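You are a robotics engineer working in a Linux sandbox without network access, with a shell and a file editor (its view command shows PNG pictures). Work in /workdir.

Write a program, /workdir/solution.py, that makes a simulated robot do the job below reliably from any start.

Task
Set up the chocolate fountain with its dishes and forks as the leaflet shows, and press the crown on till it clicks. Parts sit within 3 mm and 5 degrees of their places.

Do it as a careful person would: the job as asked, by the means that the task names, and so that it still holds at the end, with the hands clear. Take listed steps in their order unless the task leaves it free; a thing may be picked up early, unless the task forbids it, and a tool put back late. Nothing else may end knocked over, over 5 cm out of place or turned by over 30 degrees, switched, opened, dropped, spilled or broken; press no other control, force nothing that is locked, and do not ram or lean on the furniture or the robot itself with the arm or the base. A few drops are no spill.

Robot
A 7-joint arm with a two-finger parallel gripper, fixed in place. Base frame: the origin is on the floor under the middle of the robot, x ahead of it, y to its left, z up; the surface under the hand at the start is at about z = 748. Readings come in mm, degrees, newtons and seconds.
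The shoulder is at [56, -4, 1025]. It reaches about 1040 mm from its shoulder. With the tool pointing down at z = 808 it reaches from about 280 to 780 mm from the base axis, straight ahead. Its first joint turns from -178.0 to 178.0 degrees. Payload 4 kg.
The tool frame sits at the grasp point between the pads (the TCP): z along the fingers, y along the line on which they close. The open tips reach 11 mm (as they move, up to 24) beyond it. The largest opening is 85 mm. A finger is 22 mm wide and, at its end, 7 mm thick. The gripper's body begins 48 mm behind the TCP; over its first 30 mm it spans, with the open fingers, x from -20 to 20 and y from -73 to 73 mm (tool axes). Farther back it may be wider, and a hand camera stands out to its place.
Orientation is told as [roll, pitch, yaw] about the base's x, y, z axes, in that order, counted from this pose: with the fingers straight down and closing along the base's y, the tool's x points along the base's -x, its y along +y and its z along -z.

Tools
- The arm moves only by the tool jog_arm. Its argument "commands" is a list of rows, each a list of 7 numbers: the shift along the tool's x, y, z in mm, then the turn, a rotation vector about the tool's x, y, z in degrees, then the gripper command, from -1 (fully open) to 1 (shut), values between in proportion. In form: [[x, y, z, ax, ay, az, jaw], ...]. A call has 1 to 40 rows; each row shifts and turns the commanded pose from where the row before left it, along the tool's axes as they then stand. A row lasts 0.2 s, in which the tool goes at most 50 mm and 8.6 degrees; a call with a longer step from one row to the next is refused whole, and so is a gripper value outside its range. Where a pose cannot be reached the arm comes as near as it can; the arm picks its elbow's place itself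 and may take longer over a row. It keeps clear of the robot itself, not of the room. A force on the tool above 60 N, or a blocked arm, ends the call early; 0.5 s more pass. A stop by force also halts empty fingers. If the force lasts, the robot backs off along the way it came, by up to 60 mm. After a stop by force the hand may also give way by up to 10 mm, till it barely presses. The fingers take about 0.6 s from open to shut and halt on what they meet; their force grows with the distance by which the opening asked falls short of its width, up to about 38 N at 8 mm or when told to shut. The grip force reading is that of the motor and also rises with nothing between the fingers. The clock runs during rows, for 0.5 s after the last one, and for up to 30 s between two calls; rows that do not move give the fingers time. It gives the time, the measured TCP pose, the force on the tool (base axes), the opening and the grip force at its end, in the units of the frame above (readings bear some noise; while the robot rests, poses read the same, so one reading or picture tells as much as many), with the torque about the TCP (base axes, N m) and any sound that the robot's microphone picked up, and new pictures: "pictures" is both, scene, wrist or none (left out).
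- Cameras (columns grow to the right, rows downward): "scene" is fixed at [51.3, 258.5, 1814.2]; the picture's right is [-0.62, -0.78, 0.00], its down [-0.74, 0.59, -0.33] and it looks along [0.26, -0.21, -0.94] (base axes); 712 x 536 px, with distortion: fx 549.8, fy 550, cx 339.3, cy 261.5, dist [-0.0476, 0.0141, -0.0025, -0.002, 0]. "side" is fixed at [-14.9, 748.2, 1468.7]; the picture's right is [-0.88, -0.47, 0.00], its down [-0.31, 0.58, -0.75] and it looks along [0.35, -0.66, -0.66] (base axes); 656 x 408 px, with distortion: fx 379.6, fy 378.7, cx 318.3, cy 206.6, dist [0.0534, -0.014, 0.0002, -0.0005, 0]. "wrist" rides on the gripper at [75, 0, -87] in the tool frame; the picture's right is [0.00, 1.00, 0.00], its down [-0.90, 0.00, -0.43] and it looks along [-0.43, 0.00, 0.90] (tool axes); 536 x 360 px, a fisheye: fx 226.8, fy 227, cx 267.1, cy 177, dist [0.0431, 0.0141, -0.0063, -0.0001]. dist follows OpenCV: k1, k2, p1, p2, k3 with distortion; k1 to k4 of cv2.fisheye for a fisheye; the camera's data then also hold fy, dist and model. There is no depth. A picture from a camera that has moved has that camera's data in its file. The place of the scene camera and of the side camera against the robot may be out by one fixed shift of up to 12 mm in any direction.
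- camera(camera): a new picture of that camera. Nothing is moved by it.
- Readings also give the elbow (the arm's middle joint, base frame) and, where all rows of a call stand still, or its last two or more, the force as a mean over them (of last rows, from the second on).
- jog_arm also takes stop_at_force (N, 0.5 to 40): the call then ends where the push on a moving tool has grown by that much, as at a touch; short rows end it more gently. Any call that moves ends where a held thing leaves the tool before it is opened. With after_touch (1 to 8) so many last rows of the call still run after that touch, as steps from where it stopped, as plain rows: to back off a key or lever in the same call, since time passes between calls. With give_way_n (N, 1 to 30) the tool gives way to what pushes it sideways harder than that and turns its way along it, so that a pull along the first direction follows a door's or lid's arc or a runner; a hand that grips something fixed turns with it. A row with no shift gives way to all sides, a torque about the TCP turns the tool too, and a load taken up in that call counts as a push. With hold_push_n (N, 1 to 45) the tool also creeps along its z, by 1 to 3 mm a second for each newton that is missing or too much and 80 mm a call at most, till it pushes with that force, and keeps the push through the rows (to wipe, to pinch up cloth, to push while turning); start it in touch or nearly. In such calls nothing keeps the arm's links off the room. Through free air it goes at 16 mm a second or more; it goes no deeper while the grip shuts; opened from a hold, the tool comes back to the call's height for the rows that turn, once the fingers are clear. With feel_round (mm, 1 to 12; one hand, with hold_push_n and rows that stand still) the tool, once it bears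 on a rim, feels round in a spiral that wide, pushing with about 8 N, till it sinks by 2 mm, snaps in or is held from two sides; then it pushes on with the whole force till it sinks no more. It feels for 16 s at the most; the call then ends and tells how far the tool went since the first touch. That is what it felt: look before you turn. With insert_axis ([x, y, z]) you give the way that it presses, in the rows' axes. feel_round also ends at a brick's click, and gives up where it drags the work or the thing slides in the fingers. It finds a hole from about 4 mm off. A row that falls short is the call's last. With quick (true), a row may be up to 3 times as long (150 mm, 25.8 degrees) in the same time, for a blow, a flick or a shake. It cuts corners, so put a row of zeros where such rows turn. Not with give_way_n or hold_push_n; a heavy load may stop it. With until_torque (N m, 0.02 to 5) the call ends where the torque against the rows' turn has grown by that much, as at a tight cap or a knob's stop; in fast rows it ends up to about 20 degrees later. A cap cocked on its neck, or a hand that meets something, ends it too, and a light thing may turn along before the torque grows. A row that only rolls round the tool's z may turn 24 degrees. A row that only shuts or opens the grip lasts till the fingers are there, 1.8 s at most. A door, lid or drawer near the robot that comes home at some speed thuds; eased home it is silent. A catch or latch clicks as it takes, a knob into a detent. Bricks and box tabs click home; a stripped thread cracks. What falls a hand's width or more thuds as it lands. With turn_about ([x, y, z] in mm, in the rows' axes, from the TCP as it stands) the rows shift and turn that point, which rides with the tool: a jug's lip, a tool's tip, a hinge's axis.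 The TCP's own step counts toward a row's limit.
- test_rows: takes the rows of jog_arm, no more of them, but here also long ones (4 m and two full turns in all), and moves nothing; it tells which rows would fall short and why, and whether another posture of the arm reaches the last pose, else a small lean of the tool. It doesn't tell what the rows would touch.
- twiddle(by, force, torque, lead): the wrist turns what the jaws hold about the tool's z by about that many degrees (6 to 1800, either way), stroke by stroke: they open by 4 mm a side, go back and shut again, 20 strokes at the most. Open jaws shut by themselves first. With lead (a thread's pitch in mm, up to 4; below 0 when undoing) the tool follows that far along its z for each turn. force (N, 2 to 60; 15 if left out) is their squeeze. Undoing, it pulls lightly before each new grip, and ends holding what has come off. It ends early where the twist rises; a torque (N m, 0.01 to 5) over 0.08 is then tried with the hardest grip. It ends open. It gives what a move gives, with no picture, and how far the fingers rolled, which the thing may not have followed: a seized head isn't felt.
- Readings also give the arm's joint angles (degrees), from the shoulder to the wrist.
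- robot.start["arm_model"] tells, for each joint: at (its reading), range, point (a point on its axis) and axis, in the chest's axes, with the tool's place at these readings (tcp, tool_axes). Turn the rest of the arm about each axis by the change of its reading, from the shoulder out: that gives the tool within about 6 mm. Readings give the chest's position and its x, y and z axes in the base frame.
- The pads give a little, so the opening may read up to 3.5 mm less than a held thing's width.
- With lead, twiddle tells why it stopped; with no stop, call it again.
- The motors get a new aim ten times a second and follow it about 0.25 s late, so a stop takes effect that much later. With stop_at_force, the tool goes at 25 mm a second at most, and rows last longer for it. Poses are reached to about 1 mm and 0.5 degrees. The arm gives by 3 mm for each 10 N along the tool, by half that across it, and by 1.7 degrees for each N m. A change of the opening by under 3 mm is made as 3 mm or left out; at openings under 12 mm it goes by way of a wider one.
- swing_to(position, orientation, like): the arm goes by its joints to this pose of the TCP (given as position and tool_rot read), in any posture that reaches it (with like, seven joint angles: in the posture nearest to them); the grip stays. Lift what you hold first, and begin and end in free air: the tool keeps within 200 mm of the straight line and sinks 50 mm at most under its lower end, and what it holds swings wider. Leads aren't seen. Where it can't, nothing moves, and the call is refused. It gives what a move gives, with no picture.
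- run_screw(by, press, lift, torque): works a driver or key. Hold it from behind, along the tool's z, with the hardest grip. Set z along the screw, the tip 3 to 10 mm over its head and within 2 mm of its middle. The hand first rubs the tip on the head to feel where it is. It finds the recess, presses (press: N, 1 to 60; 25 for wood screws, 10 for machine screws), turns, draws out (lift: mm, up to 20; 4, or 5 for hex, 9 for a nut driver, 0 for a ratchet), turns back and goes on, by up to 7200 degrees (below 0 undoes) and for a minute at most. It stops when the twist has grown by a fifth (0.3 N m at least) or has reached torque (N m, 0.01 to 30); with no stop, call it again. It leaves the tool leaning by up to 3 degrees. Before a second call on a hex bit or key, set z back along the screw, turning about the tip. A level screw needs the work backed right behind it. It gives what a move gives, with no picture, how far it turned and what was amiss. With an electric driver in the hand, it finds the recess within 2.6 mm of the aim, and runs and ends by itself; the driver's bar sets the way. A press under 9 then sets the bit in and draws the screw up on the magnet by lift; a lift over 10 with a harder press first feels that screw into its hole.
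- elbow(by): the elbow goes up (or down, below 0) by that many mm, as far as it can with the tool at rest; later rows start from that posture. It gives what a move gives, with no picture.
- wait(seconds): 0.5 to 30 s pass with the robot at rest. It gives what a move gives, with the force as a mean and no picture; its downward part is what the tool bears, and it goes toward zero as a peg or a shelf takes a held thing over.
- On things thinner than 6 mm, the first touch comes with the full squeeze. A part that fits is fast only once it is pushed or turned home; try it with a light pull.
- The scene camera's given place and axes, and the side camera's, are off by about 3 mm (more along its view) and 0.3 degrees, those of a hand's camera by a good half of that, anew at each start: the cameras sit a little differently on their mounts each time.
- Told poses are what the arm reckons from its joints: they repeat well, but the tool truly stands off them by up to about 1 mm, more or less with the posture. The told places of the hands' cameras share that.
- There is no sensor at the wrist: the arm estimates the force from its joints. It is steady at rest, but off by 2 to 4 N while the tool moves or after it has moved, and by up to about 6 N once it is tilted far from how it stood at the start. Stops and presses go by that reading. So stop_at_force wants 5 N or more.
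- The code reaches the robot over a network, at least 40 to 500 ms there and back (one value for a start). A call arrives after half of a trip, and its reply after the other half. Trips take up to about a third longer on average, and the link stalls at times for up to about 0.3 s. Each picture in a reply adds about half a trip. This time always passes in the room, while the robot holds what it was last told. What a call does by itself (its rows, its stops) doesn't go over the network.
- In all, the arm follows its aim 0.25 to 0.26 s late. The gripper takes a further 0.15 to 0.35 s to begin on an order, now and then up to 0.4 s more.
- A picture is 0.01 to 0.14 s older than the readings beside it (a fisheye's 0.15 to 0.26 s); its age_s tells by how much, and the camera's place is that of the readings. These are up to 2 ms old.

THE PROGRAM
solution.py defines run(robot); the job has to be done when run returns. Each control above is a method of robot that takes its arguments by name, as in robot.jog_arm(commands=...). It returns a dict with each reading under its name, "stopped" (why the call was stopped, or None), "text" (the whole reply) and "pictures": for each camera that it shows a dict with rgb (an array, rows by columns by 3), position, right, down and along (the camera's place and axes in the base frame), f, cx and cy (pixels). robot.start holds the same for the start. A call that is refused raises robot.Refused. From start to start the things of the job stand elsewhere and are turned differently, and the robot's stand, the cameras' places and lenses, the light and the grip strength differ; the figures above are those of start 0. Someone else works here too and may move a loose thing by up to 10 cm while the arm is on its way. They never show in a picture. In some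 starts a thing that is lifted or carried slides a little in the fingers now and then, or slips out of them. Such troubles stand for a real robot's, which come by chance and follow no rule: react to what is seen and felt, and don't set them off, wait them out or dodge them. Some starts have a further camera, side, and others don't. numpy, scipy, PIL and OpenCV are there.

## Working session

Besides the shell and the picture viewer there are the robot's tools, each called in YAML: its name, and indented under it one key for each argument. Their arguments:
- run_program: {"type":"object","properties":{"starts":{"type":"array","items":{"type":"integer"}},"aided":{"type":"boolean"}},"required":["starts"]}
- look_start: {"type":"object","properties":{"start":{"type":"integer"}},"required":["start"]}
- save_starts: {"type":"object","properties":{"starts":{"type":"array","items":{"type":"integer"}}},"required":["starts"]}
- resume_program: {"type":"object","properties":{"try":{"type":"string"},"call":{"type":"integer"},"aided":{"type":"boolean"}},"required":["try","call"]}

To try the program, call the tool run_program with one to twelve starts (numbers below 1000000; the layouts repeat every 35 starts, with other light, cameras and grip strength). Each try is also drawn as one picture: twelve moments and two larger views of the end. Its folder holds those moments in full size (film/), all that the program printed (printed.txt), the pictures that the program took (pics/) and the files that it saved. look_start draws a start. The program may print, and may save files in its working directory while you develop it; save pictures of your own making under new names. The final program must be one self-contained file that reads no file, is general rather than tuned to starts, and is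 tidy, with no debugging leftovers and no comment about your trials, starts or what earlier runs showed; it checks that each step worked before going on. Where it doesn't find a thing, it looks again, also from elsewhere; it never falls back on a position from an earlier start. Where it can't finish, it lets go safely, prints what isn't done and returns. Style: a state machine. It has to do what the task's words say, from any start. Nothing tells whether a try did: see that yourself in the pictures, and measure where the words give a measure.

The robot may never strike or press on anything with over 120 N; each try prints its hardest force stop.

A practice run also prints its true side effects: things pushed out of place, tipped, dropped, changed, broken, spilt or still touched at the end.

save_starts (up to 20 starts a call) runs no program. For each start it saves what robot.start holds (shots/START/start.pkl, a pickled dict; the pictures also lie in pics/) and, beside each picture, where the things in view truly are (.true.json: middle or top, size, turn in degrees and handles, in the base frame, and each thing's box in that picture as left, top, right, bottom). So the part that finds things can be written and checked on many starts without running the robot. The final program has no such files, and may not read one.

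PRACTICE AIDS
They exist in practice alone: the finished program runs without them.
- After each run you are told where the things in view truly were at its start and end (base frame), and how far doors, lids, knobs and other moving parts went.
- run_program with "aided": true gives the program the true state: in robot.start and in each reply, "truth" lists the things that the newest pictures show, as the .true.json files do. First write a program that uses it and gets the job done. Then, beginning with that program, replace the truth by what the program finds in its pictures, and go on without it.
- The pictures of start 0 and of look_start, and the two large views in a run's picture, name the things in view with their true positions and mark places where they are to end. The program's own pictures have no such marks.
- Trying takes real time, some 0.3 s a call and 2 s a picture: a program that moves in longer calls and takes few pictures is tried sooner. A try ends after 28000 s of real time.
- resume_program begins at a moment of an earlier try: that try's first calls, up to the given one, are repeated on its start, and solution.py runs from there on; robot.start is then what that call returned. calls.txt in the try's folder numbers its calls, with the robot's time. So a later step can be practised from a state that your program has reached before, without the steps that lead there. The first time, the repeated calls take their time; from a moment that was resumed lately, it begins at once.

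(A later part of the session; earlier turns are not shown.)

```bash
cd /workdir && ls runs | tail -15 && python dev/sum.py runs/020* 2>&1 | cut -c1-220 | head -60
```

```text
019_start176
019_start181
019_start188
020_start166
020_start211
020_start213
020_start216
020_start219
020_start222
020_start225
020_start228
020_start231
020_start234
020_start237
020_start68
== runs/020_start166
 v3 tray True 0.69 [396.6 383.  745. ] 45.2 ERR [-1.6  0.6 -3. ]
FIND_TRAY  -> SURVEY t=23 call 10 cpu 1 J3 -13.0
 v13 measure 0.43 [56. 61.  7.] [ 30.2 358.9  14.1] tilt 0.0 ERR [49.5 51.7  2.1] truetilt 0
TAKE basin -> FIND_PART t=98 call 35 cpu 49 J3 -11.7
 v15 measure 0.05 [6. 3.] [ 31.1 358.8  13.9] tilt 0.0 ERR [50.2 52.2  1.9] truetilt 0
FIND_PART basin -> FIND_PART t=116 call 48 cpu 50 J3 -13.9
 v47 tray True 0.40 [397.4 382.5 748.7] 45.1 ERR [-0.8  0.2  0.7]
CARRY large tier -> INSERT t=331 call 160 cpu 71 J3 -44.1
 v58 seated middle tier 0.35 [ -1.3  -0.5 124.1] tilt 0.0 ERR [-0.6  0.6  0.9] truetilt 0
CHECK middle tier -> NEXT_PART t=431 call 211 cpu 80 J3 -0.8
 v touches 6
INSERT crown -> CHECK t=571 call 292 cpu 94 J3 -4.7
 v82 seated fudge dish 0.00 None
 v84 seated fudge dish 0.00 None
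 v84 ## The fudge dish is not seated.
CHECK fudge dish -> FIND_PART t=651 call 339 cpu 96 J3 8.7
 v97 held 0.69 foot change [-0.3 -0.7  3.4] swing 1.2 ERR [ 0.2 -1.1 -1.6] truetilt 1
CARRY banana dish -> INSERT t=728 call 385 cpu 100 J3 -24.6
 v151 seated fudge dish 0.35 [-126.   -95.6    7.7] tilt 0.0 ERR [-1.6  0.1 -0. ] truetilt 0
 v151 seated purple fork 0.34 [ -52.1 -108.9   16.3] tilt 0.0 ERR [-0.   0.  -0.7] truetilt 1
FINAL_CHECK purple fork -> FINISH t=1080 call 585 cpu 110 J3 -10.6
== runs/020_start211
 v50 seated middle tier 0.32 [  0.5   0.8 124.2] tilt 0.0 ERR [0.  1.2 1. ] truetilt 0
CHECK middle tier -> NEXT_PART t=355 call 184 cpu 72 J3 -5.7
 v touches 2
INSERT small tier -> CHECK t=410 call 216 cpu 81 J3 -8.1
 v63 held 0.50 foot change [ 2.2 -0.  -0.7] swing 4.0 ERR [0.4 1.4 1.5] truetilt 5
CARRY crown -> INSERT t=454 call 240 cpu 87 J3 -8.1
 v64 held 0.40 foot change [-0.2  0.1  0.1] swing 0.1 ERR [0.1 1.3 1.8] truetilt 1
INSERT crown -> CHECK t=463 call 246 cpu 87 J3 -8.3
 v87 held 0.69 foot change [ 1.4 -0.2  6.6] swing 1.4 ERR [-0.2  2.   2.1] truetilt 1
CARRY marshmallow dish -> INSERT t=605 call 335 cpu 95 J3 -14.8
 v88 held 0.77 foot change [ 0.1  0.1 -0.1] swing 0.1 ERR [-0.2  2.8  1.2] truetilt 1
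INSERT marshmallow dish -> CHECK t=615 call 341 cpu 95 J3 -13.7
 v133 seated strawberry dish 0.35 [-125.8   96.5    8.2] tilt 0.0 ERR [-1.   1.4  0.5] truetilt 0
 v133 seated green fork 0.20 [ 21.7 107.3  16.3] tilt 0.0 ERR [-0.7  0.6 -0.7] truetilt 1
 v133 seated purple fork 0.26 [ -52.7 -107.6   16.2] tilt 0.0 ERR [-0.8  1.2 -0.8] truetilt 2
FINAL_CHECK purple fork -> FINISH t=879 call 508 cpu 101 J3 2.2
== runs/020_start213
 v3 tray True 0.69 [362.4 348.  744.7] 45.1 ERR [-0.8  1.7 -3.3]
 v3 tray True 0.64 [361.2 347.1 744.7] 45.0 ERR [-2.1  0.8 -3.3]
 v3 tray True 0.63 [361.6 344.8 744.5] 45.0 ERR [-1.7 -1.6 -3.5]
FIND_TRAY  -> SURVEY t=17 call 9 cpu 1 J3 -13.2
 v36 measure 0.66 [68. 63.] [-122.6  231.    14.6] tilt 0.0 ERR [-0.  -0.5  3.1] truetilt 0
FIND_PART large tier -> TAKE t=238 call 131 cpu 58 J3 -22.4
 v50 seated middle tier 0.33 [ -1.3  -0.1 123.2] tilt 0.0 ERR [-1.5  0.2 -0. ] truetilt 0
CHECK middle tier -> NEXT_PART t=350 call 191 cpu 72 J3 -8.5
 v133 seated blue fork 0.34 [-51.2 107.9  15.7] tilt 0.0 ERR [ 0.1 -0.  -1.3] truetilt 2
 v133 seated purple fork 0.31 [ -53.1 -108.5   15.8] tilt 0.0 ERR [-0.7 -1.9 -1.2] truetilt 2
FINAL_CHECK purple fork -> FINISH t=864 call 524 cpu 101 J3 5.2
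== runs/020_start216
 v39 tray True 0.38 [327.2 382.  748.1] 45.0 ERR [-1.  -0.3  0.1]
CARRY large tier -> INSERT t=265 call 133 cpu 66 J3 -8.1
 v50 seated middle tier 0.34 [  0.3  -0.4 123.9] tilt 0.0 ERR [ 0.2 -0.2  0.7] truetilt 0
CHECK middle tier -> NEXT_PART t=344 call 176 cpu 74 J3 -8.8
 v133 seated purple fork 0.33 [ -52.3 -108.    15.7] tilt 0.0 ERR [-0.9 -0.4 -1.3] truetilt 0
FINAL_CHECK purple fork -> FINISH t=880 call 511 cpu 103 J3 -19.8
== runs/020_start219
 v3 tray True 0.66 [325.9 380.9 747. ] 45.0 ERR [-2.3 -1.4 -1. ]
```

```bash
cd /workdir && cut -c1-220 runs/020_start222/trace.txt | head -80; cat runs/020_start222/printed.txt | head; wc -l src/*.py
```

```text
  swing 1 True [38.6, -0.1, 9.0, 95.0, -0.2, 65.1, 0.6]
  view 0 call 2
  view 1 call 4
  view 2 call 6
  elbow 8 [42.2, 44.5, -37.0, 71.0, 22.6, 69.3, 46.0] -> [50.9, 40.7, -18.4, 71.7, 8.4, 66.7, 55.5] dt 1.7 moved [-0.4 -0.2  0.4]
  view 3 call 9
  tray True 0.65 [330.5 525.8 749.1] 45.0 ERR [2.2 2.6 1.1]
  tray True 0.69 [325.9 525.7 749.4] 45.0 ERR [-2.4  2.4  1.4]
  tray True 0.67 [323.7 523.3 748.6] 45.0 ERR [-4.6 -0.   0.6]
  mount [2.81, 1.54, 2.03, -0.13, 0.04, 0.0]
FIND_TRAY  -> SURVEY t=20 call 9 cpu 1 J3 -18.4
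  view 4 call 11
  view 5 call 13
  view 6 call 15
  view 7 call 17
  view 8 call 19
  view 9 call 21
  view 10 call 23
  tray True 0.68 [327.5 522.9 747.8] 45.1 ERR [-0.8 -0.4 -0.2]
  search basin 0.59 [ 24.7 348.6  12.8] tilt 0.0 ERR [ 0.1 -0.4  0.8] truetilt 0
  search large tier 0.60 [-131.9  228.4   12.4] tilt 0.0 ERR [-0.4 -1.1  0.9] truetilt 0
  search middle tier 0.57 [-132.6  376.7   12. ] tilt 0.0 ERR [-0.8 -0.8 -0.2] truetilt 0
  search small tier 0.57 [ 32.8 199.9  13. ] tilt 0.0 ERR [ 0.2 -0.7  1.3] truetilt 0
  search tower 0.46 [-203.8 -125.     0.5] tilt 0.0 ERR [-0.  -0.6  0.5] truetilt 0
  search fudge dish 0.38 [-135.7 -268.4   14.7] tilt 0.0 ERR [ 0.7 -1.7  3. ] truetilt 0
  search banana dish 0.52 [-194.5 -432.7   10.2] tilt 21.4 ERR [-0.2  0.1  2.1] truetilt 25
  search marshmallow dish 0.61 [-135.  -200.9   13.3] tilt 0.0 ERR [-0.6 -0.6  1.6] truetilt 0
  search strawberry dish 0.54 [-135.2 -332.2   12. ] tilt 0.0 ERR [-0.9 -0.5  0.3] truetilt 0
  search green fork 0.60 [ -34.9 -266.8   15.3] tilt 0.0 ERR [-0.3 -0.3  0.3] truetilt 0
  search blue fork 0.64 [ -35.2 -398.8   15.6] tilt 0.0 ERR [-0.  -0.7  0.6] truetilt 0
  search orange fork 0.71 [ -35.2 -200.9   16.2] tilt 0.0 ERR [-0.1 -0.9  1.2] truetilt 0
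  search purple fork 0.42 [ -35.1 -333.    14.6] tilt 0.0 ERR [-0.5 -0.1 -0.4] truetilt 0
  search crown 0.60 [-207.6 -256.9    0.5] tilt 0.0 ERR [-0.3 -0.5  0.5] truetilt 0
  search auger 0.62 [  60.  -299.8   11.6] tilt 0.0 ERR [-0.9 -0.4 -0.4] truetilt 0
SURVEY  -> NEXT_PART t=42 call 23 cpu 43 J3 15.6
NEXT_PART basin -> FIND_PART t=42 call 23 cpu 43 J3 15.6
  view 11 call 26
  view 12 call 28
  measure 0.55 [55. 54.] [ 24.6 348.5  14.5] tilt 0.0 ERR [ 0.2 -0.5  2.5] truetilt 0
FIND_PART basin -> TAKE t=83 call 28 cpu 43 J3 -2.7
  plan Plan(lean=30, spin=np.float64(90.0), opening=68, rest=None) [90. 30. -0.]
  view 13 call 32
  measure 0.54 [56. 54. 50.] [ 24.6 348.3  14.4] tilt 0.0 ERR [ 0.3 -0.6  2.4] truetilt 0
  jog 36 {'stop_at_force': 8} [ 20.8 344.   41.9] tilt 150.2 F [-1.1, -0.6, 1.7] w 68.4  
  grip 50.8 37.8
  view 14 call 38
TAKE basin -> CARRY t=104 call 39 cpu 48 J3 -1.9
  view 15 call 42
  held 0.66 foot change [-0.7  0.  -0.1] swing 0.3 ERR [ 0.3 -1.1 -0.2] truetilt 0
  tray True 0.60 [327.6 522.  747.9] 45.0 ERR [-0.7 -1.3 -0.1]
CARRY basin -> INSERT t=112 call 42 cpu 48 J3 5.5
  jog 43 {'stop_at_force': 8} [ -5.6  -1.1 116. ] tilt 149.9 F [1.2, -1.1, 1.4] w 50.4  
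  view 16 call 44
  held 0.66 foot change [ 0.3 -0.1  0.2] swing 0.3 ERR [ 0.3 -1.1  0.2] truetilt 0
  tray True 0.58 [327.7 522.  748.1] 45.0 ERR [-0.6 -1.3  0.1]
  jog 49 {'stop_at_force': 8} [-5.5 -1.  85.6] tilt 150.1 F [0.8, 0.3, 1.6] w 50.4 stopped in row 8: the force on the tool changed by as much a 
INSERT basin -> CHECK t=127 call 51 cpu 49 J3 5.7
  view 17 call 55
  view 18 call 57
  tray True 0.68 [327.6 522.7 747.9] 45.0 ERR [-0.7 -0.6 -0.1]
  measure 0.56 [61. 52.] [-0.4 -0.1 58.6] tilt 0.0 ERR [-0.7 -0.7  2.6] truetilt 0
  seated basin 0.55 [-0.5 -0.1 58. ] tilt 0.0 ERR [-0.7 -0.8  2. ] truetilt 0
CHECK basin -> NEXT_PART t=135 call 57 cpu 49 J3 1.3
NEXT_PART auger -> FIND_PART t=135 call 57 cpu 49 J3 1.3
  view 19 call 59
  view 20 call 61
  measure 0.60 [49. 70.] [  59.9 -300.3   11.5] tilt 0.0 ERR [-0.7 -1.1 -0.5] truetilt 0
FIND_PART auger -> TAKE t=141 call 61 cpu 50 J3 9.5
  plan Plan(lean=10, spin=np.float64(37.5), opening=31, rest=None) [37.5 10.  -0. ]
  view 21 call 65
  measure 0.62 [49. 72. 66.] [  59.9 -300.2   11.6] tilt 0.0 ERR [-0.7 -1.1 -0.4] truetilt 0
  jog 67 {'stop_at_force': 8} [  57.4 -299.7  134. ] tilt 169.9 F [1.4, -0.9, -1.7] w 31.2  
  grip 15.6 37.5
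  view 22 call 69
TAKE auger -> CARRY t=157 call 70 cpu 50 J3 9.7
  view 23 call 73
  held 0.75 foot change [ 0.   0.2 -0. ] swing 0.0 ERR [-0.3 -0.4  0.2] truetilt 0
  tray True 0.71 [327.4 522.7 748.1] 45.0 ERR [-0.9 -0.6  0.1]
CARRY auger -> INSERT t=164 call 73 cpu 50 J3 3.9
  jog 74 {'stop_at_force': 8} [ -2.2  -0.5 207.9] tilt 169.8 F [0.9, -1.9, 0.4] w 15.2  
Not done: the tower is not in place; the large tier is not in place; the middle tier is not in place; the small tier is not in place; the crown is not in place; the crown has not clicked.
  122 src/p0_head.py
  162 src/p1_arm.py
  267 src/p2_shapes.py
  464 src/p3_vision.py
  246 src/p4_plan.py
  478 src/p5_job.py
 1739 total
```

```bash
cd /workdir && cut -c1-220 runs/020_start222/trace.txt | sed -n 81,200p
```

```text
  view 24 call 75
  held 0.74 foot change [ 0.  0. -0.] swing 0.0 ERR [-0.3 -0.1 -0.2] truetilt 0
  tray True 0.70 [327.5 522.9 748.1] 45.0 ERR [-0.7 -0.4  0.1]
  jog 77 {'stop_at_force': 8} [ -2.5  -1.  182.1] tilt 169.9 F [0.3, 1.5, 1.7] w 15.2 stopped in row 8: the force on the tool changed by as much a 
INSERT auger -> CHECK t=175 call 79 cpu 51 J3 3.0
  view 25 call 82
  view 26 call 84
  tray True 0.69 [327.6 522.9 747.8] 45.0 ERR [-0.6 -0.4 -0.2]
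  measure 0.62 [65. 53.] [-0.5 -0.1 59.3] tilt 0.0 ERR [ 0.3 -0.6 -0.7] truetilt 0
  seated auger 0.62 [-0.5 -0.1 59.6] tilt 0.0 ERR [ 0.4 -0.6 -0.4] truetilt 0
CHECK auger -> NEXT_PART t=182 call 84 cpu 51 J3 2.0
NEXT_PART tower -> FIND_PART t=182 call 84 cpu 51 J3 2.0
  view 27 call 86
  view 28 call 88
  measure 0.49 [44. 54.] [-203.9 -124.9    1.2] tilt 0.0 ERR [-0.1 -0.7  1.2] truetilt 0
FIND_PART tower -> TAKE t=189 call 88 cpu 51 J3 9.2
  plan Plan(lean=15, spin=np.float64(52.5), opening=41.3, rest=None) [52.5 15.  -0. ]
  view 29 call 92
  measure 0.35 [43. 53. 10.] [-204.  -125.     1.4] tilt 0.0 ERR [-0.1 -0.8  1.4] truetilt 0
TAKE tower -> FIND_PART t=200 call 92 cpu 57 J3 3.4
  view 30 call 95
  view 31 call 97
  measure 0.42 [35. 49.] [-204.  -125.1    1.1] tilt 0.0 ERR [-0.  -0.9  1.1] truetilt 0
FIND_PART tower -> TAKE t=208 call 97 cpu 57 J3 12.0
  plan Plan(lean=15, spin=np.float64(52.5), opening=41.3, rest=None) [52.5 15.  -0. ]
  view 32 call 101
  measure 0.30 [36. 48. 10.] [-204.  -125.1    1.2] tilt 0.0 ERR [-0.  -0.9  1.2] truetilt 0
TAKE tower -> FIND_PART t=218 call 101 cpu 62 J3 6.0
  view 33 call 104
  view 34 call 106
  measure 0.45 [41. 50.] [-204.  -125.2    1.2] tilt 0.0 ERR [ 0.  -1.   1.2] truetilt 0
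FIND_PART tower -> TAKE t=226 call 106 cpu 62 J3 8.6
  plan Plan(lean=15, spin=np.float64(52.5), opening=41.3, rest=None) [52.5 15.  -0. ]
  view 35 call 110
  measure 0.34 [41. 50. 11.] [-204.  -125.2    1.3] tilt 0.0 ERR [ 0.  -1.   1.3] truetilt 0
TAKE tower -> FIND_PART t=237 call 110 cpu 68 J3 2.9
  view 36 call 113
  view 37 call 115
  measure 0.43 [39. 48.] [-204.1 -125.3    0.9] tilt 0.0 ERR [ 0.  -1.1  0.9] truetilt 0
FIND_PART tower -> TAKE t=245 call 115 cpu 68 J3 5.6
  plan Plan(lean=15, spin=np.float64(52.5), opening=41.3, rest=None) [52.5 15.  -0. ]
  view 38 call 119
  measure 0.32 [39. 47. 11.] [-204.  -125.2    0.9] tilt 0.0 ERR [ 0.  -1.   0.9] truetilt 0
TAKE tower -> FIND_PART t=256 call 119 cpu 73 J3 5.6
  view 39 call 122
  view 40 call 124
  measure 0.43 [38. 48.] [-204.2 -125.     1. ] tilt 0.0 ERR [-0.2 -0.9  1. ] truetilt 0
FIND_PART tower -> TAKE t=264 call 124 cpu 73 J3 8.2
  plan Plan(lean=15, spin=np.float64(52.5), opening=41.3, rest=None) [52.5 15.  -0. ]
  view 41 call 128
  measure 0.32 [38. 48. 11.] [-204.2 -125.1    1.1] tilt 0.0 ERR [-0.1 -1.   1.1] truetilt 0
TAKE tower -> FIND_PART t=275 call 128 cpu 79 J3 2.4
  view 42 call 131
  view 43 call 133
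  measure 0.42 [36. 47.] [-204.  -125.3    1.2] tilt 0.0 ERR [ 0.1 -1.   1.2] truetilt 0
FIND_PART tower -> TAKE t=283 call 133 cpu 79 J3 5.2
  plan Plan(lean=15, spin=np.float64(52.5), opening=41.3, rest=None) [52.5 15.  -0. ]
  view 44 call 137
  measure 0.31 [36. 46. 11.] [-204.1 -125.2    1.3] tilt 0.0 ERR [-0.  -0.9  1.3] truetilt 0
TAKE tower -> FIND_PART t=294 call 137 cpu 85 J3 -0.4
  view 45 call 140
  view 46 call 142
  measure 0.48 [44. 52.] [-203.9 -125.1    1. ] tilt 0.0 ERR [ 0.  -0.8  1. ] truetilt 0
FIND_PART tower -> TAKE t=302 call 142 cpu 85 J3 7.1
  plan Plan(lean=15, spin=np.float64(52.5), opening=41.3, rest=None) [52.5 15.  -0. ]
  view 47 call 146
  measure 0.34 [44. 52. 10.] [-203.9 -125.1    1.2] tilt 0.0 ERR [ 0.  -0.8  1.2] truetilt 0
TAKE tower -> FIND_PART t=314 call 146 cpu 91 J3 1.3
  view 48 call 149
  view 49 call 151
  measure 0.43 [39. 48.] [-204.  -125.     1.3] tilt 0.0 ERR [-0.1 -0.8  1.3] truetilt 0
FIND_PART tower -> TAKE t=322 call 151 cpu 91 J3 4.1
  plan Plan(lean=15, spin=np.float64(52.5), opening=41.3, rest=None) [52.5 15.  -0. ]
  view 50 call 155
  measure 0.32 [39. 47. 10.] [-204.  -125.     1.4] tilt 0.0 ERR [-0.1 -0.8  1.4] truetilt 0
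TAKE tower -> FIND_PART t=333 call 155 cpu 98 J3 -1.5
FIND_PART tower -> LEAVE_PART t=333 call 155 cpu 98 J3 -1.5
LEAVE_PART tower -> NEXT_PART t=333 call 155 cpu 98 J3 -1.5
NEXT_PART fudge dish -> FIND_PART t=333 call 155 cpu 98 J3 -1.5
  view 51 call 159
  view 52 call 161
  measure 0.75 [74. 76.] [-135.1 -267.1   13. ] tilt 0.0 ERR [ 0.1 -0.5  1.3] truetilt 0
FIND_PART fudge dish -> TAKE t=342 call 161 cpu 98 J3 0.4
  plan Plan(lean=5, spin=np.float64(-7.5), opening=64, rest=None) [-7.5  5.  -0. ]
  view 53 call 164
  measure 0.74 [73. 76. 73.] [-135.1 -267.1   13. ] tilt 0.0 ERR [ 0.1 -0.5  1.3] truetilt 0
  jog 169 {'stop_at_force': 8} [-136.3 -266.1   50.2] tilt 175.0 F [0.6, -0.1, 3.4] w 64.0  
  grip 47.2 37.5
  view 54 call 171
TAKE fudge dish -> CARRY t=361 call 172 cpu 99 J3 18.7
  view 55 call 175
  held 0.64 foot change [-0.4  0.2 -0.1] swing 0.5 ERR [-0.9 -0.5  0.6] truetilt 0
  tray True 0.69 [327.9 523.1 747.9] 45.0 ERR [-0.3 -0.2 -0.1]
CARRY fudge dish -> INSERT t=366 call 175 cpu 99 J3 2.0
  jog 176 {'stop_at_force': 8} [-127.7  -96.2   62.6] tilt 174.6 F [1.7, 1.0, 1.2] w 47.2  
  view 56 call 177
  held 0.76 foot change [ 0.4 -0.1  0. ] swing 0.5 ERR [-0.5 -0.9  0.6] truetilt 0
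  tray True 0.67 [328.1 522.4 747.9] 45.0 ERR [-0.2 -0.9 -0.1]
  jog 180 {'stop_at_force': 8} [-128.3  -96.4   46.9] tilt 174.9 F [-1.5, -1.2, 0.3] w 47.2 stopped in row 5: the force on the tool changed by as much a 
INSERT fudge dish -> CHECK t=378 call 182 cpu 99 J3 1.3
  view 57 call 185
  view 58 call 187
  tray True 0.63 [328.  522.8 747.7] 45.0 ERR [-0.3 -0.5 -0.3]
  measure 0.63 [67. 58.] [-126.7  -96.7    9.1] tilt 0.0 ERR [-0.3 -0.2  1.4] truetilt 0
  seated fudge dish 0.63 [-126.8  -96.7    8.8] tilt 0.0 ERR [-0.3 -0.3  1.1] truetilt 0
CHECK fudge dish -> NEXT_PART t=384 call 187 cpu 100 J3 -1.0
NEXT_PART banana dish -> FIND_PART t=384 call 187 cpu 100 J3 -1.0
  view 59 call 190
  view 60 call 192
  measure 0.74 [70. 78.] [-193.2 -432.4    9.7] tilt 24.5 ERR [-0.1  0.2  1.2] truetilt 25
FIND_PART banana dish -> TAKE t=393 call 192 cpu 100 J3 4.1
  plan Plan(lean=5, spin=np.float64(-135.0), opening=64, rest=None) [44.5 28.6  6.9]
  elbow 195 [-39.1, 36.0, -39.6, 121.5, -15.5, 16.5, 64.6] -> [-27.7, 31.6, -22.9, 121.9, -44.0, 21.7, 91.7] dt 2.1 moved [0.1 0.1 0.1]
  view 61 call 197
  measure 0.73 [71. 74. 75.] [-193.4 -432.6    9.6] tilt 24.3 ERR [-0.1 -0.1  1.1] truetilt 25
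  jog 199 {'stop_at_force': 8} [-208.9 -436.5   43.7] tilt 151.0 F [0.4, 0.0, 2.5] w 64.4  
  grip 46.8 37.1
  view 62 call 201
TAKE banana dish -> CARRY t=411 call 202 cpu 100 J3 -25.6
  view 63 call 205
```

```bash
cd /workdir && cat src/p5_job.py
```

```text
# ---------------------------------------------------------------- the job

class State(Enum):
    FIND_TRAY = auto()
    SURVEY = auto()
    NEXT_PART = auto()
    FIND_PART = auto()
    TAKE = auto()
    CARRY = auto()
    SET_DOWN = auto()
    INSERT = auto()
    CHECK = auto()
    PRESS_CROWN = auto()
    FINAL_CHECK = auto()
    LEAVE_PART = auto()
    FINISH = auto()
    DONE = auto()


PART_SEEN, PART_PLAIN, TRAY_SEEN = 0.36, 0.46, 0.36
MOST_ATTEMPTS = 8
CROWN_PART = PART_NAMED["crown"]
SURVEY_ORDER = (BASIN, LARGE_TIER, MIDDLE_TIER, SMALL_TIER, TOWER, DISH, FORK, CROWN, AUGER)


class Job:
    """Each state is a method of the same name that does its step, checks it, and names the next state."""

    def __init__(self, robot):
        self.robot = robot
        self.arm = Arm(robot)
        self.table = Table()
        self.planner = Planner(self.arm.model, self.table)
        self.mount = np.zeros(6)
        self.attempts = dict.fromkeys(PARTS, 0)
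        self.left_out = set()
        self.clicked = False
        self.part = self.plan = self.hold = self.imprint = self.spin = None
        self.failed_plans = []
        self.part_views, self.part_score = [], 0.0
        self.felt_home = set()

    def run(self):
        state = State.FIND_TRAY
        while state is not State.DONE:
            try:
                state = getattr(self, state.name.lower())()
            except self.robot.Refused as refusal:
                print(f"A call was refused during {state.name}: {refusal}")
                self.arm.aim = self.arm.pose
                state = State.DONE if state is State.FINISH else State.FINISH

    # moving and looking

    def holding(self):
        return self.hold is not None and abs(self.arm.opening - self.part.grip_width) < 6

    def travel(self, goal):
        """Takes the hand, and what it holds, over everything to the goal."""
        arm, points, lowest = self.arm, hand_points(self.arm.opening), TABLE_Z + 60
        empty = self.hold is None
        if not empty:
            points = np.vstack([points, self.hold.world(self.part.shape.hull)])
        elif flat_distance(arm.pose.origin, goal.origin) > 200:
            lowest = TABLE_Z + 165
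        step = 40 if empty else 25
        for _ in range(3):
            over, down = self.planner.route(arm.aim, goal, points, lowest, empty)
            if arm.follow(over, step):
                arm.lift_elbow()
                if not down or arm.follow(down, 22):
                    return True
                if arm.is_blocked():
                    arm.follow([pose for pose in down[::-1] if pose.origin[2] > arm.aim.origin[2]] + over[-1:], 15)
                    return False
            if not empty and not self.holding():
                return False
            if arm.is_blocked():
                lowest += 80
            else:
                self.unwind()
        return False

    def rise(self, height):
        arm = self.arm
        arm.follow([self.planner.raised(arm.aim, level) for level in np.linspace(arm.aim.origin[2], height, 5)])

    def unwind(self):
        """Puts the arm back in its usual posture, high over the table."""
        arm = self.arm
        height = TABLE_Z + 300 + (0 if self.hold is None else self.part.shape.height)
        self.rise(height)
        bearing, radius = arm.model.bearing(arm.aim.origin), np.clip(arm.model.radius(arm.aim.origin), 380, 600)
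        arm.swing(Pose(arm.model.column + radius * heading(bearing) + height * UP, hand_axes(bearing, 15)))

    def look(self):
        picture = self.robot.camera(camera="wrist")["pictures"]["wrist"]
        return View(picture, self.arm.pose, self.arm.opening, self.mount)

    def views_of(self, target, distance, directions):
        """Pictures of the target, one for each (side, twist, lean) from which it can be looked at."""
        if self.arm.opening < 80:
            self.arm.grip(85)
        views = []
        for direction in directions:
            pose = self.planner.viewpoint(target, distance, *direction)
            if pose is not None and self.travel(pose):
                views.append(self.look())
        return views

    def part_pictures(self, part, pose):
        shape = part.shape
        return self.views_of(pose.world(shape.middle), 150 + shape.height / 2 + shape.radius / 2,
                             [(20, 0, 12), (-20, 0, 12)])

    def update_tray(self, views):
        """Measures the tray anew, wherever it has been moved to; tells whether it shows."""
        table = self.table
        held = [] if self.hold is None else [(self.part.shape, views[0].tool.carrying(self.hold))]
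        clear = [view.behind(held + table.assembled()) for view in views]
        pose = fit(TRAY, table.tray, clear, level(1.5, 0.7, 0.3))
        score = agreement(TRAY, pose, clear)
        if score < TRAY_SEEN:
            clear = [view.behind(held) for view in views]
            yaws = azimuth(table.tray.turn[:, 0]) + np.arange(-32, 33, 4)
            _, pose = search_tray(clear, tiles(table.tray.at_height(TABLE_Z).origin, 115), yaws)
            known, table.tray = table.tray, pose
            score = agreement(TRAY, pose, [view.behind(table.assembled()) for view in clear])
            table.tray = known
        if score >= TRAY_SEEN:
            table.tray = pose
        return score >= TRAY_SEEN

    def survey_views(self):
        return [view for y in (450, 300, 150, 0, -150, -300, -450)
                for view in self.views_of(self.table.tray.world([-70, y, 20]), 330, [(0, 0, 12)])]

    def table_tiles(self):
        frame, model = self.table.frame, self.arm.model
        return [place for place in tiles(frame.at_height(TABLE_Z).origin, 700)
                if -280 < frame.local(place)[0] < 220 and abs(frame.local(place)[1]) < 535 and model.radius(place) < 930]

    def search(self, part, views, places, kinds=(standing, fallen)):
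        """The score and pose of the part round the places; it is sought in one kind of stance after the other."""
        results = []
        for stances in kinds:
            guesses = scan_parts([part], views, places, stances(part))[part]
            results.append(pick_out(part, guesses, views, self.table.credit))
            if results[-1][0] > PART_PLAIN:
                break
        return max(results, key=lambda result: result[0])

    def notice_moves(self, views):
        """Notes anew the things that could be in the way of gripping the part; tells whether one has moved."""
        table, moved = self.table, False
        centre = table.loose[self.part].origin
        others = [(part, pose) for part, pose in table.loose.items()
                  if part is not self.part and not part.stand and flat_distance(pose.origin, centre) < 220]
        for part, pose in others:
            if likeness(part, pose, views) > PART_SEEN:
                continue
            places = [place for place in tiles(pose.at_height(TABLE_Z).origin, 105) if flat_distance(place, centre) < 130]
            score, seen = self.search(part, views, places, [standing])
            if score > PART_PLAIN and flat_distance(seen.origin, pose.origin) > 15:
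                table.note(part, seen)
                moved = True
        return moved

    def let_go(self):
        """Opens the fingers and takes them up past the part."""
        arm, part = self.arm, self.part
        arm.grip(self.planner.release_opening(part))
        top = max(part.entry - part.seat[2], 0) + part.shape.height - part.grip_band[0] + 20
        self.hold = None
        arm.move(arm.aim.shifted(way_up(arm.aim) * top), step=15)

    def lost(self):
        print(f"The {self.part.name} has left the fingers.")
        self.table.loose[self.part] = self.arm.pose.carrying(self.hold)
        self.hold = None
        self.arm.move(self.arm.aim.shifted(40 * UP))
        return State.FIND_PART

    def look_while_holding(self):
        """Measures how the part sits in the fingers; gives the picture."""
        view = self.look()
        _, self.hold = measure_held(self.part, self.imprint, self.hold, view)
        return view

    # the states

    def find_tray(self):
        arm, model = self.arm, self.arm.model
        start = model.bearing(arm.pose.origin)
        for bearing in (30, 70, -10, start, -50, 110, 45, 0):
            arm.swing(Pose(model.column + 420 * heading(bearing) + (TABLE_Z + 380) * UP, hand_axes(bearing, 20)))
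            view = self.look()
            score, tray = search_tray([view], drum_spots(view), np.arange(0, 360, 4))
            if score < TRAY_SEEN - 0.06:
                continue
            self.table.frame = self.table.tray = tray
            for _ in range(3):
                views = self.views_of(self.table.tray.world([-20, 0, 60]), 220, [(0, -60, 5), (0, 0, 35), (0, 60, 5)])
                trays = [self.table.tray for view in views if self.update_tray([view])]
                if len(trays) == 3 and all(flat_distance(tray.origin, trays[0].origin) < 12 for tray in trays):
                    self.table.tray, self.mount = calibrate(views, trays)
                    return State.SURVEY
        print("The fountain's base is not to be seen.")
        return State.FINISH

    def survey(self):
        views, places = self.survey_views(), self.table_tiles()
        self.update_tray(clearest(views, self.table.tray.origin, 2))
        for shape in SURVEY_ORDER:
            parts = [part for part in PARTS if part.shape is shape]
            guesses = scan_parts(parts, views, places, standing(parts[0]))
            for part in parts:
                score, pose = pick_out(part, guesses[part], views, self.table.credit)
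                if score > PART_SEEN - 0.05:
                    self.table.note(part, pose)
        return State.NEXT_PART

    def next_part(self):
        if CROWN_PART in self.table.placed and not self.clicked and CROWN_PART not in self.left_out:
            return State.PRESS_CROWN
        waiting = [part for part in PARTS if part not in self.table.placed and part not in self.left_out]
        if not waiting:
            return State.FINAL_CHECK
        self.part, self.failed_plans = waiting[0], []
        if abs(self.arm.reply["joint angles"][4]) > 120:
            self.unwind()
        return State.FIND_PART

    def find_part(self):
        """A faint close look is believed only where a wider search has led back to the same place."""
        part, table = self.part, self.table
        self.attempts[part] += 1
        if self.attempts[part] > MOST_ATTEMPTS:
            return State.LEAVE_PART
        guess = table.loose.get(part)
        if guess is not None:
            views = self.part_pictures(part, guess)
            score, pose = measure(part, guess, views) if len(views) > 1 else (0, None)
            if pose and table.possible(part, pose) and score > PART_SEEN * max(table.credit(part, pose), 0.7):
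                table.note(part, pose)
                self.part_views, self.part_score = views, score
                self.notice_moves(views)
                return State.TAKE
            below = guess.world(part.shape.middle) * [1, 1, 0] + TABLE_Z * UP
            views = self.views_of(below + 20 * UP, 280, [(-15, 0, 15), (0, 0, 0), (15, 0, 15)])
            table.misses.append((part, table.loose.pop(part)))
            score, pose = self.search(part, views, tiles(below, 150))
        if guess is None or score <= PART_SEEN:
            score, pose = self.search(part, self.survey_views(), self.table_tiles())
        if score > PART_SEEN - 0.08:
            table.loose[part] = pose
        return State.FIND_PART

    def take(self):
        arm, part, table = self.arm, self.part, self.table
        plan = self.plan = self.planner.taking(part, self.failed_plans)
        if plan is None:
            print(f"The {part.name} cannot be gripped where it lies.")
            return State.FIND_PART
        pose, hold = table.loose[part], part.hold(plan.lean)
        tool = tool_for(pose, plan.spin, hold)
        up = way_up(tool)
        rise = ((pose.world(part.shape.hull) - tool.world([0, 0, fingertip_reach(plan.opening)])) @ up).max() + 16
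        arm.grip(plan.opening)
        if not self.travel(tool.shifted(up * rise)):
            self.failed_plans.append(plan)
            return State.FIND_PART
        view = self.look()
        _, seen = measure(part, pose, self.part_views + [view])
        if (likeness(part, seen, [view]) < 0.6 * min(self.part_score, PART_PLAIN)
                or angle_between(seen.axis, pose.axis) > 8 or self.notice_moves([view])):
            return State.FIND_PART
        seen = grounded(part, Pose(seen.origin, rotation(np.degrees(np.cross(pose.axis, seen.axis))) @ pose.turn))
        tool = tool_for(seen, plan.spin, hold)
        arm.settle(tool.shifted(up * rise))
        arm.feel_to(tool)
        if np.linalg.norm(arm.pose.origin - tool.origin) < 4:
            at_grip = arm.pose
            arm.grip(0)
            self.hold = at_grip.relative(seen.carrying(Pose(np.zeros(3), rotation([0, 0, plan.spin]))))
            self.hold.origin[1] = 0
            if self.holding():
                view = self.look()
                if pose.tilt > 1:
                    _, self.hold = fit_held(part, part.outline(pose), self.hold, view, 1, 0.7, 2)
                self.imprint = Imprint(part.outline(pose), view.tool.carrying(self.hold), view)
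                del table.loose[part]
                arm.move(arm.aim.shifted(up * (65 if part.shape is FORK else 30)), step=10)
                return State.CARRY if self.holding() else self.lost()
            self.hold = None
            arm.grip(plan.opening)
        print(f"The fingers missed the {part.name}.")
        self.failed_plans.append(plan)
        arm.move(tool.shifted(up * (rise + 20)), step=15)
        return State.FIND_PART

    def carry(self):
        part, table, rest = self.part, self.table, self.plan.rest
        for _ in range(4):
            cost, self.spin = self.planner.placing(part, self.hold, rest)
            if cost == np.inf:
                break
            target = table.seat(part).at_height(TABLE_Z + max(part.entry + 14, 65)) if rest is None else rest.shifted(50 * UP)
            goal = tool_for(target, self.spin, self.hold)
            arrived = self.travel(goal)
            if not self.holding():
                return self.lost()
            view = self.look_while_holding()
            if rest is not None:
                return State.SET_DOWN
            if arrived and self.update_tray([view]):
                if flat_distance(tool_for(table.seat(part), self.spin, self.hold).origin, goal.origin) < 15:
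                    return State.INSERT
            else:
                self.arm.move(self.arm.aim.shifted(80 * UP), step=25)
                self.update_tray([self.look()])
        return self.put_aside()

    def put_aside(self):
        """Chooses where to set down a part that cannot go on as it is held."""
        for lying in (True,) if self.part.stand else (False, True):
            cost, self.spin, self.plan.rest = self.planner.best_rest(self.part, self.hold, lying)
            if cost < np.inf:
                return State.SET_DOWN
        return State.LEAVE_PART

    def set_down(self):
        rest = self.plan.rest
        self.travel(tool_for(rest.shifted(25 * UP), self.spin, self.hold))
        self.arm.feel_to(tool_for(rest.shifted(-20 * UP), self.spin, self.hold), 6)
        if not self.holding():
            return self.lost()
        self.table.loose[self.part] = rest
        self.let_go()
        return State.FIND_PART

    def insert(self):
        arm, part, table = self.arm, self.part, self.table

        def tool_at(height, offset=np.zeros(3)):
            return tool_for(table.seat(part).at_height(TABLE_Z + height), self.spin, self.hold).shifted(offset)

        def foot_height():
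            return arm.pose.carrying(self.hold).origin[2] - TABLE_Z

        arm.feel_to(tool_at(part.entry + 7))
        if self.holding():
            self.update_tray([self.look_while_holding()])
        centre, height, trials = np.zeros(3), part.entry + 5, iter(FEEL_PATTERN)
        offset, deepest = centre, np.inf
        while self.holding() and offset is not None:
            arm.settle(tool_at(height, offset))
            arm.feel_to(tool_at(part.seat[2] - 12, offset))
            reached = foot_height()
            if reached < part.seat[2] + part.seat_tolerance:
                break
            if reached < deepest - 3:
                centre, deepest, trials = offset, reached, iter(FEEL_PATTERN)
            height = reached + 3
            arm.move(tool_at(height, offset))
            offset = next((centre + trial for trial in trials), None)
        if not self.holding():
            return self.lost()
        if offset is not None:
            self.felt_home.add(part)
        else:
            arm.settle(tool_at(height, centre))
            arm.feel_to(tool_at(part.seat[2] - 12, centre), 6)
        self.table.loose[part] = arm.pose.carrying(self.hold)
        self.let_go()
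        return State.CHECK

    def seated(self, part, views):
        """The part's pose if the views show it on its seat, else None."""
        def on_seat(pose):
            error = pose.world(part.shape.middle) - seat.world(part.shape.middle)
            return np.linalg.norm(error[:2]) < 3 and abs(error[2]) < 3.5 and pose.tilt < 5

        seat = self.table.seat(part)
        snug = fit(part.shape, seat, views, level(0.8, 0.6))
        snug_score = likeness(part, snug, views)
        free_score, free = measure(part, seat, views)
        rather_elsewhere = free_score > snug_score + 0.1 and not on_seat(free)
        least = PART_SEEN * (0.5 if part in self.felt_home else 0.7)
        return snug if snug_score > least and on_seat(snug) and not rather_elsewhere else None

    def confirm(self, part):
        """Looks closely whether the part is on its seat, and notes what it finds."""
        table = self.table
        table.placed[part] = table.tray.relative(table.seat(part))
        views = self.part_pictures(part, table.seat(part))
        for more in ([], [(0, 50, 5), (0, -50, 5)]):
            views += self.views_of(table.seat(part).world(part.shape.middle), 200, more)
            if not views:
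                continue
            self.update_tray(views)
            pose = self.seated(part, views)
            if pose is not None:
                table.placed[part] = table.tray.relative(pose)
                table.loose.pop(part, None)
                return True
        table.loose.setdefault(part, table.seat(part))
        del table.placed[part]
        self.felt_home.discard(part)
        print(f"The {part.name} is not seated.")
        return False

    def check(self):
        return State.NEXT_PART if self.confirm(self.part) else State.FIND_PART

    def press_crown(self):
        arm, table = self.arm, self.table
        crown = table.tray.carrying(table.placed[CROWN_PART])
        floor = crown.world([0, 0, 13])
        touching = Pose(floor + fingertip_reach(0) * UP, hand_axes(arm.model.bearing(floor), 0))
        arm.grip(0)
        if self.travel(touching.shifted(30 * UP)) and arm.settle(touching.shifted(16 * UP)):
            arm.feel_to(touching.shifted(-12 * UP), 6)
            for force in (20, 33, 45, 45):
                arm.stay(8, hold_push_n=force)
                self.clicked = "heard" in arm.reply
                if self.clicked:
                    break
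            arm.aim = arm.pose
        for _ in range(3):
            arm.move(touching.shifted(45 * UP), step=15)
            if arm.is_at(touching.shifted(45 * UP)):
                break
        self.attempts[CROWN_PART] += not self.clicked
        if self.attempts[CROWN_PART] > MOST_ATTEMPTS:
            self.left_out.add(CROWN_PART)
        print("The crown has clicked." if self.clicked else "The crown has not clicked.")
        return State.NEXT_PART

    def final_check(self):
        table = self.table
        views = [view for x, y in ((-40, 90), (-110, 0), (-40, -90))
                 for view in self.views_of(table.tray.world([x, y, 50]), 240, [(0, 0, 20)])]
        self.update_tray(views)
        doubtful = [part for part in table.placed if not part.in_fountain and self.seated(
            part, clearest(views, table.seat(part).world(part.shape.middle), 2)) is None]
        return State.FINISH if all([self.confirm(part) for part in doubtful]) else State.NEXT_PART

    def leave_part(self):
        """Gives the part up, with the parts of the fountain that go on top of it."""
        self.put_down_safely()
        self.left_out.add(self.part)
        if self.part.in_fountain:
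            self.left_out.update(part for part in PARTS[PARTS.index(self.part):] if part.in_fountain)
        return State.NEXT_PART

    def put_down_safely(self):
        if self.holding():
            self.arm.feel_to(self.arm.aim.at_height(TABLE_Z + 25), 6)
            self.let_go()
        self.hold = None

    def finish(self):
        self.put_down_safely()
        self.rise(TABLE_Z + 300)
        undone = [f"the {part.name} is not in place" for part in PARTS if part not in self.table.placed]
        undone += [] if self.clicked else ["the crown has not clicked"]
        print("Not done: " + "; ".join(undone) + "." if undone else "The fountain is set up.")
        return State.DONE


FEEL_PATTERN = [radius * heading(angle) for radius, angles in ((1.2, (0, 180, 90, 270)), (1.9, (45, 225, 135, 315)),
                                                               (2.8, range(0, 360, 45))) for angle in angles]


def run(robot):
    Job(robot).run()
```

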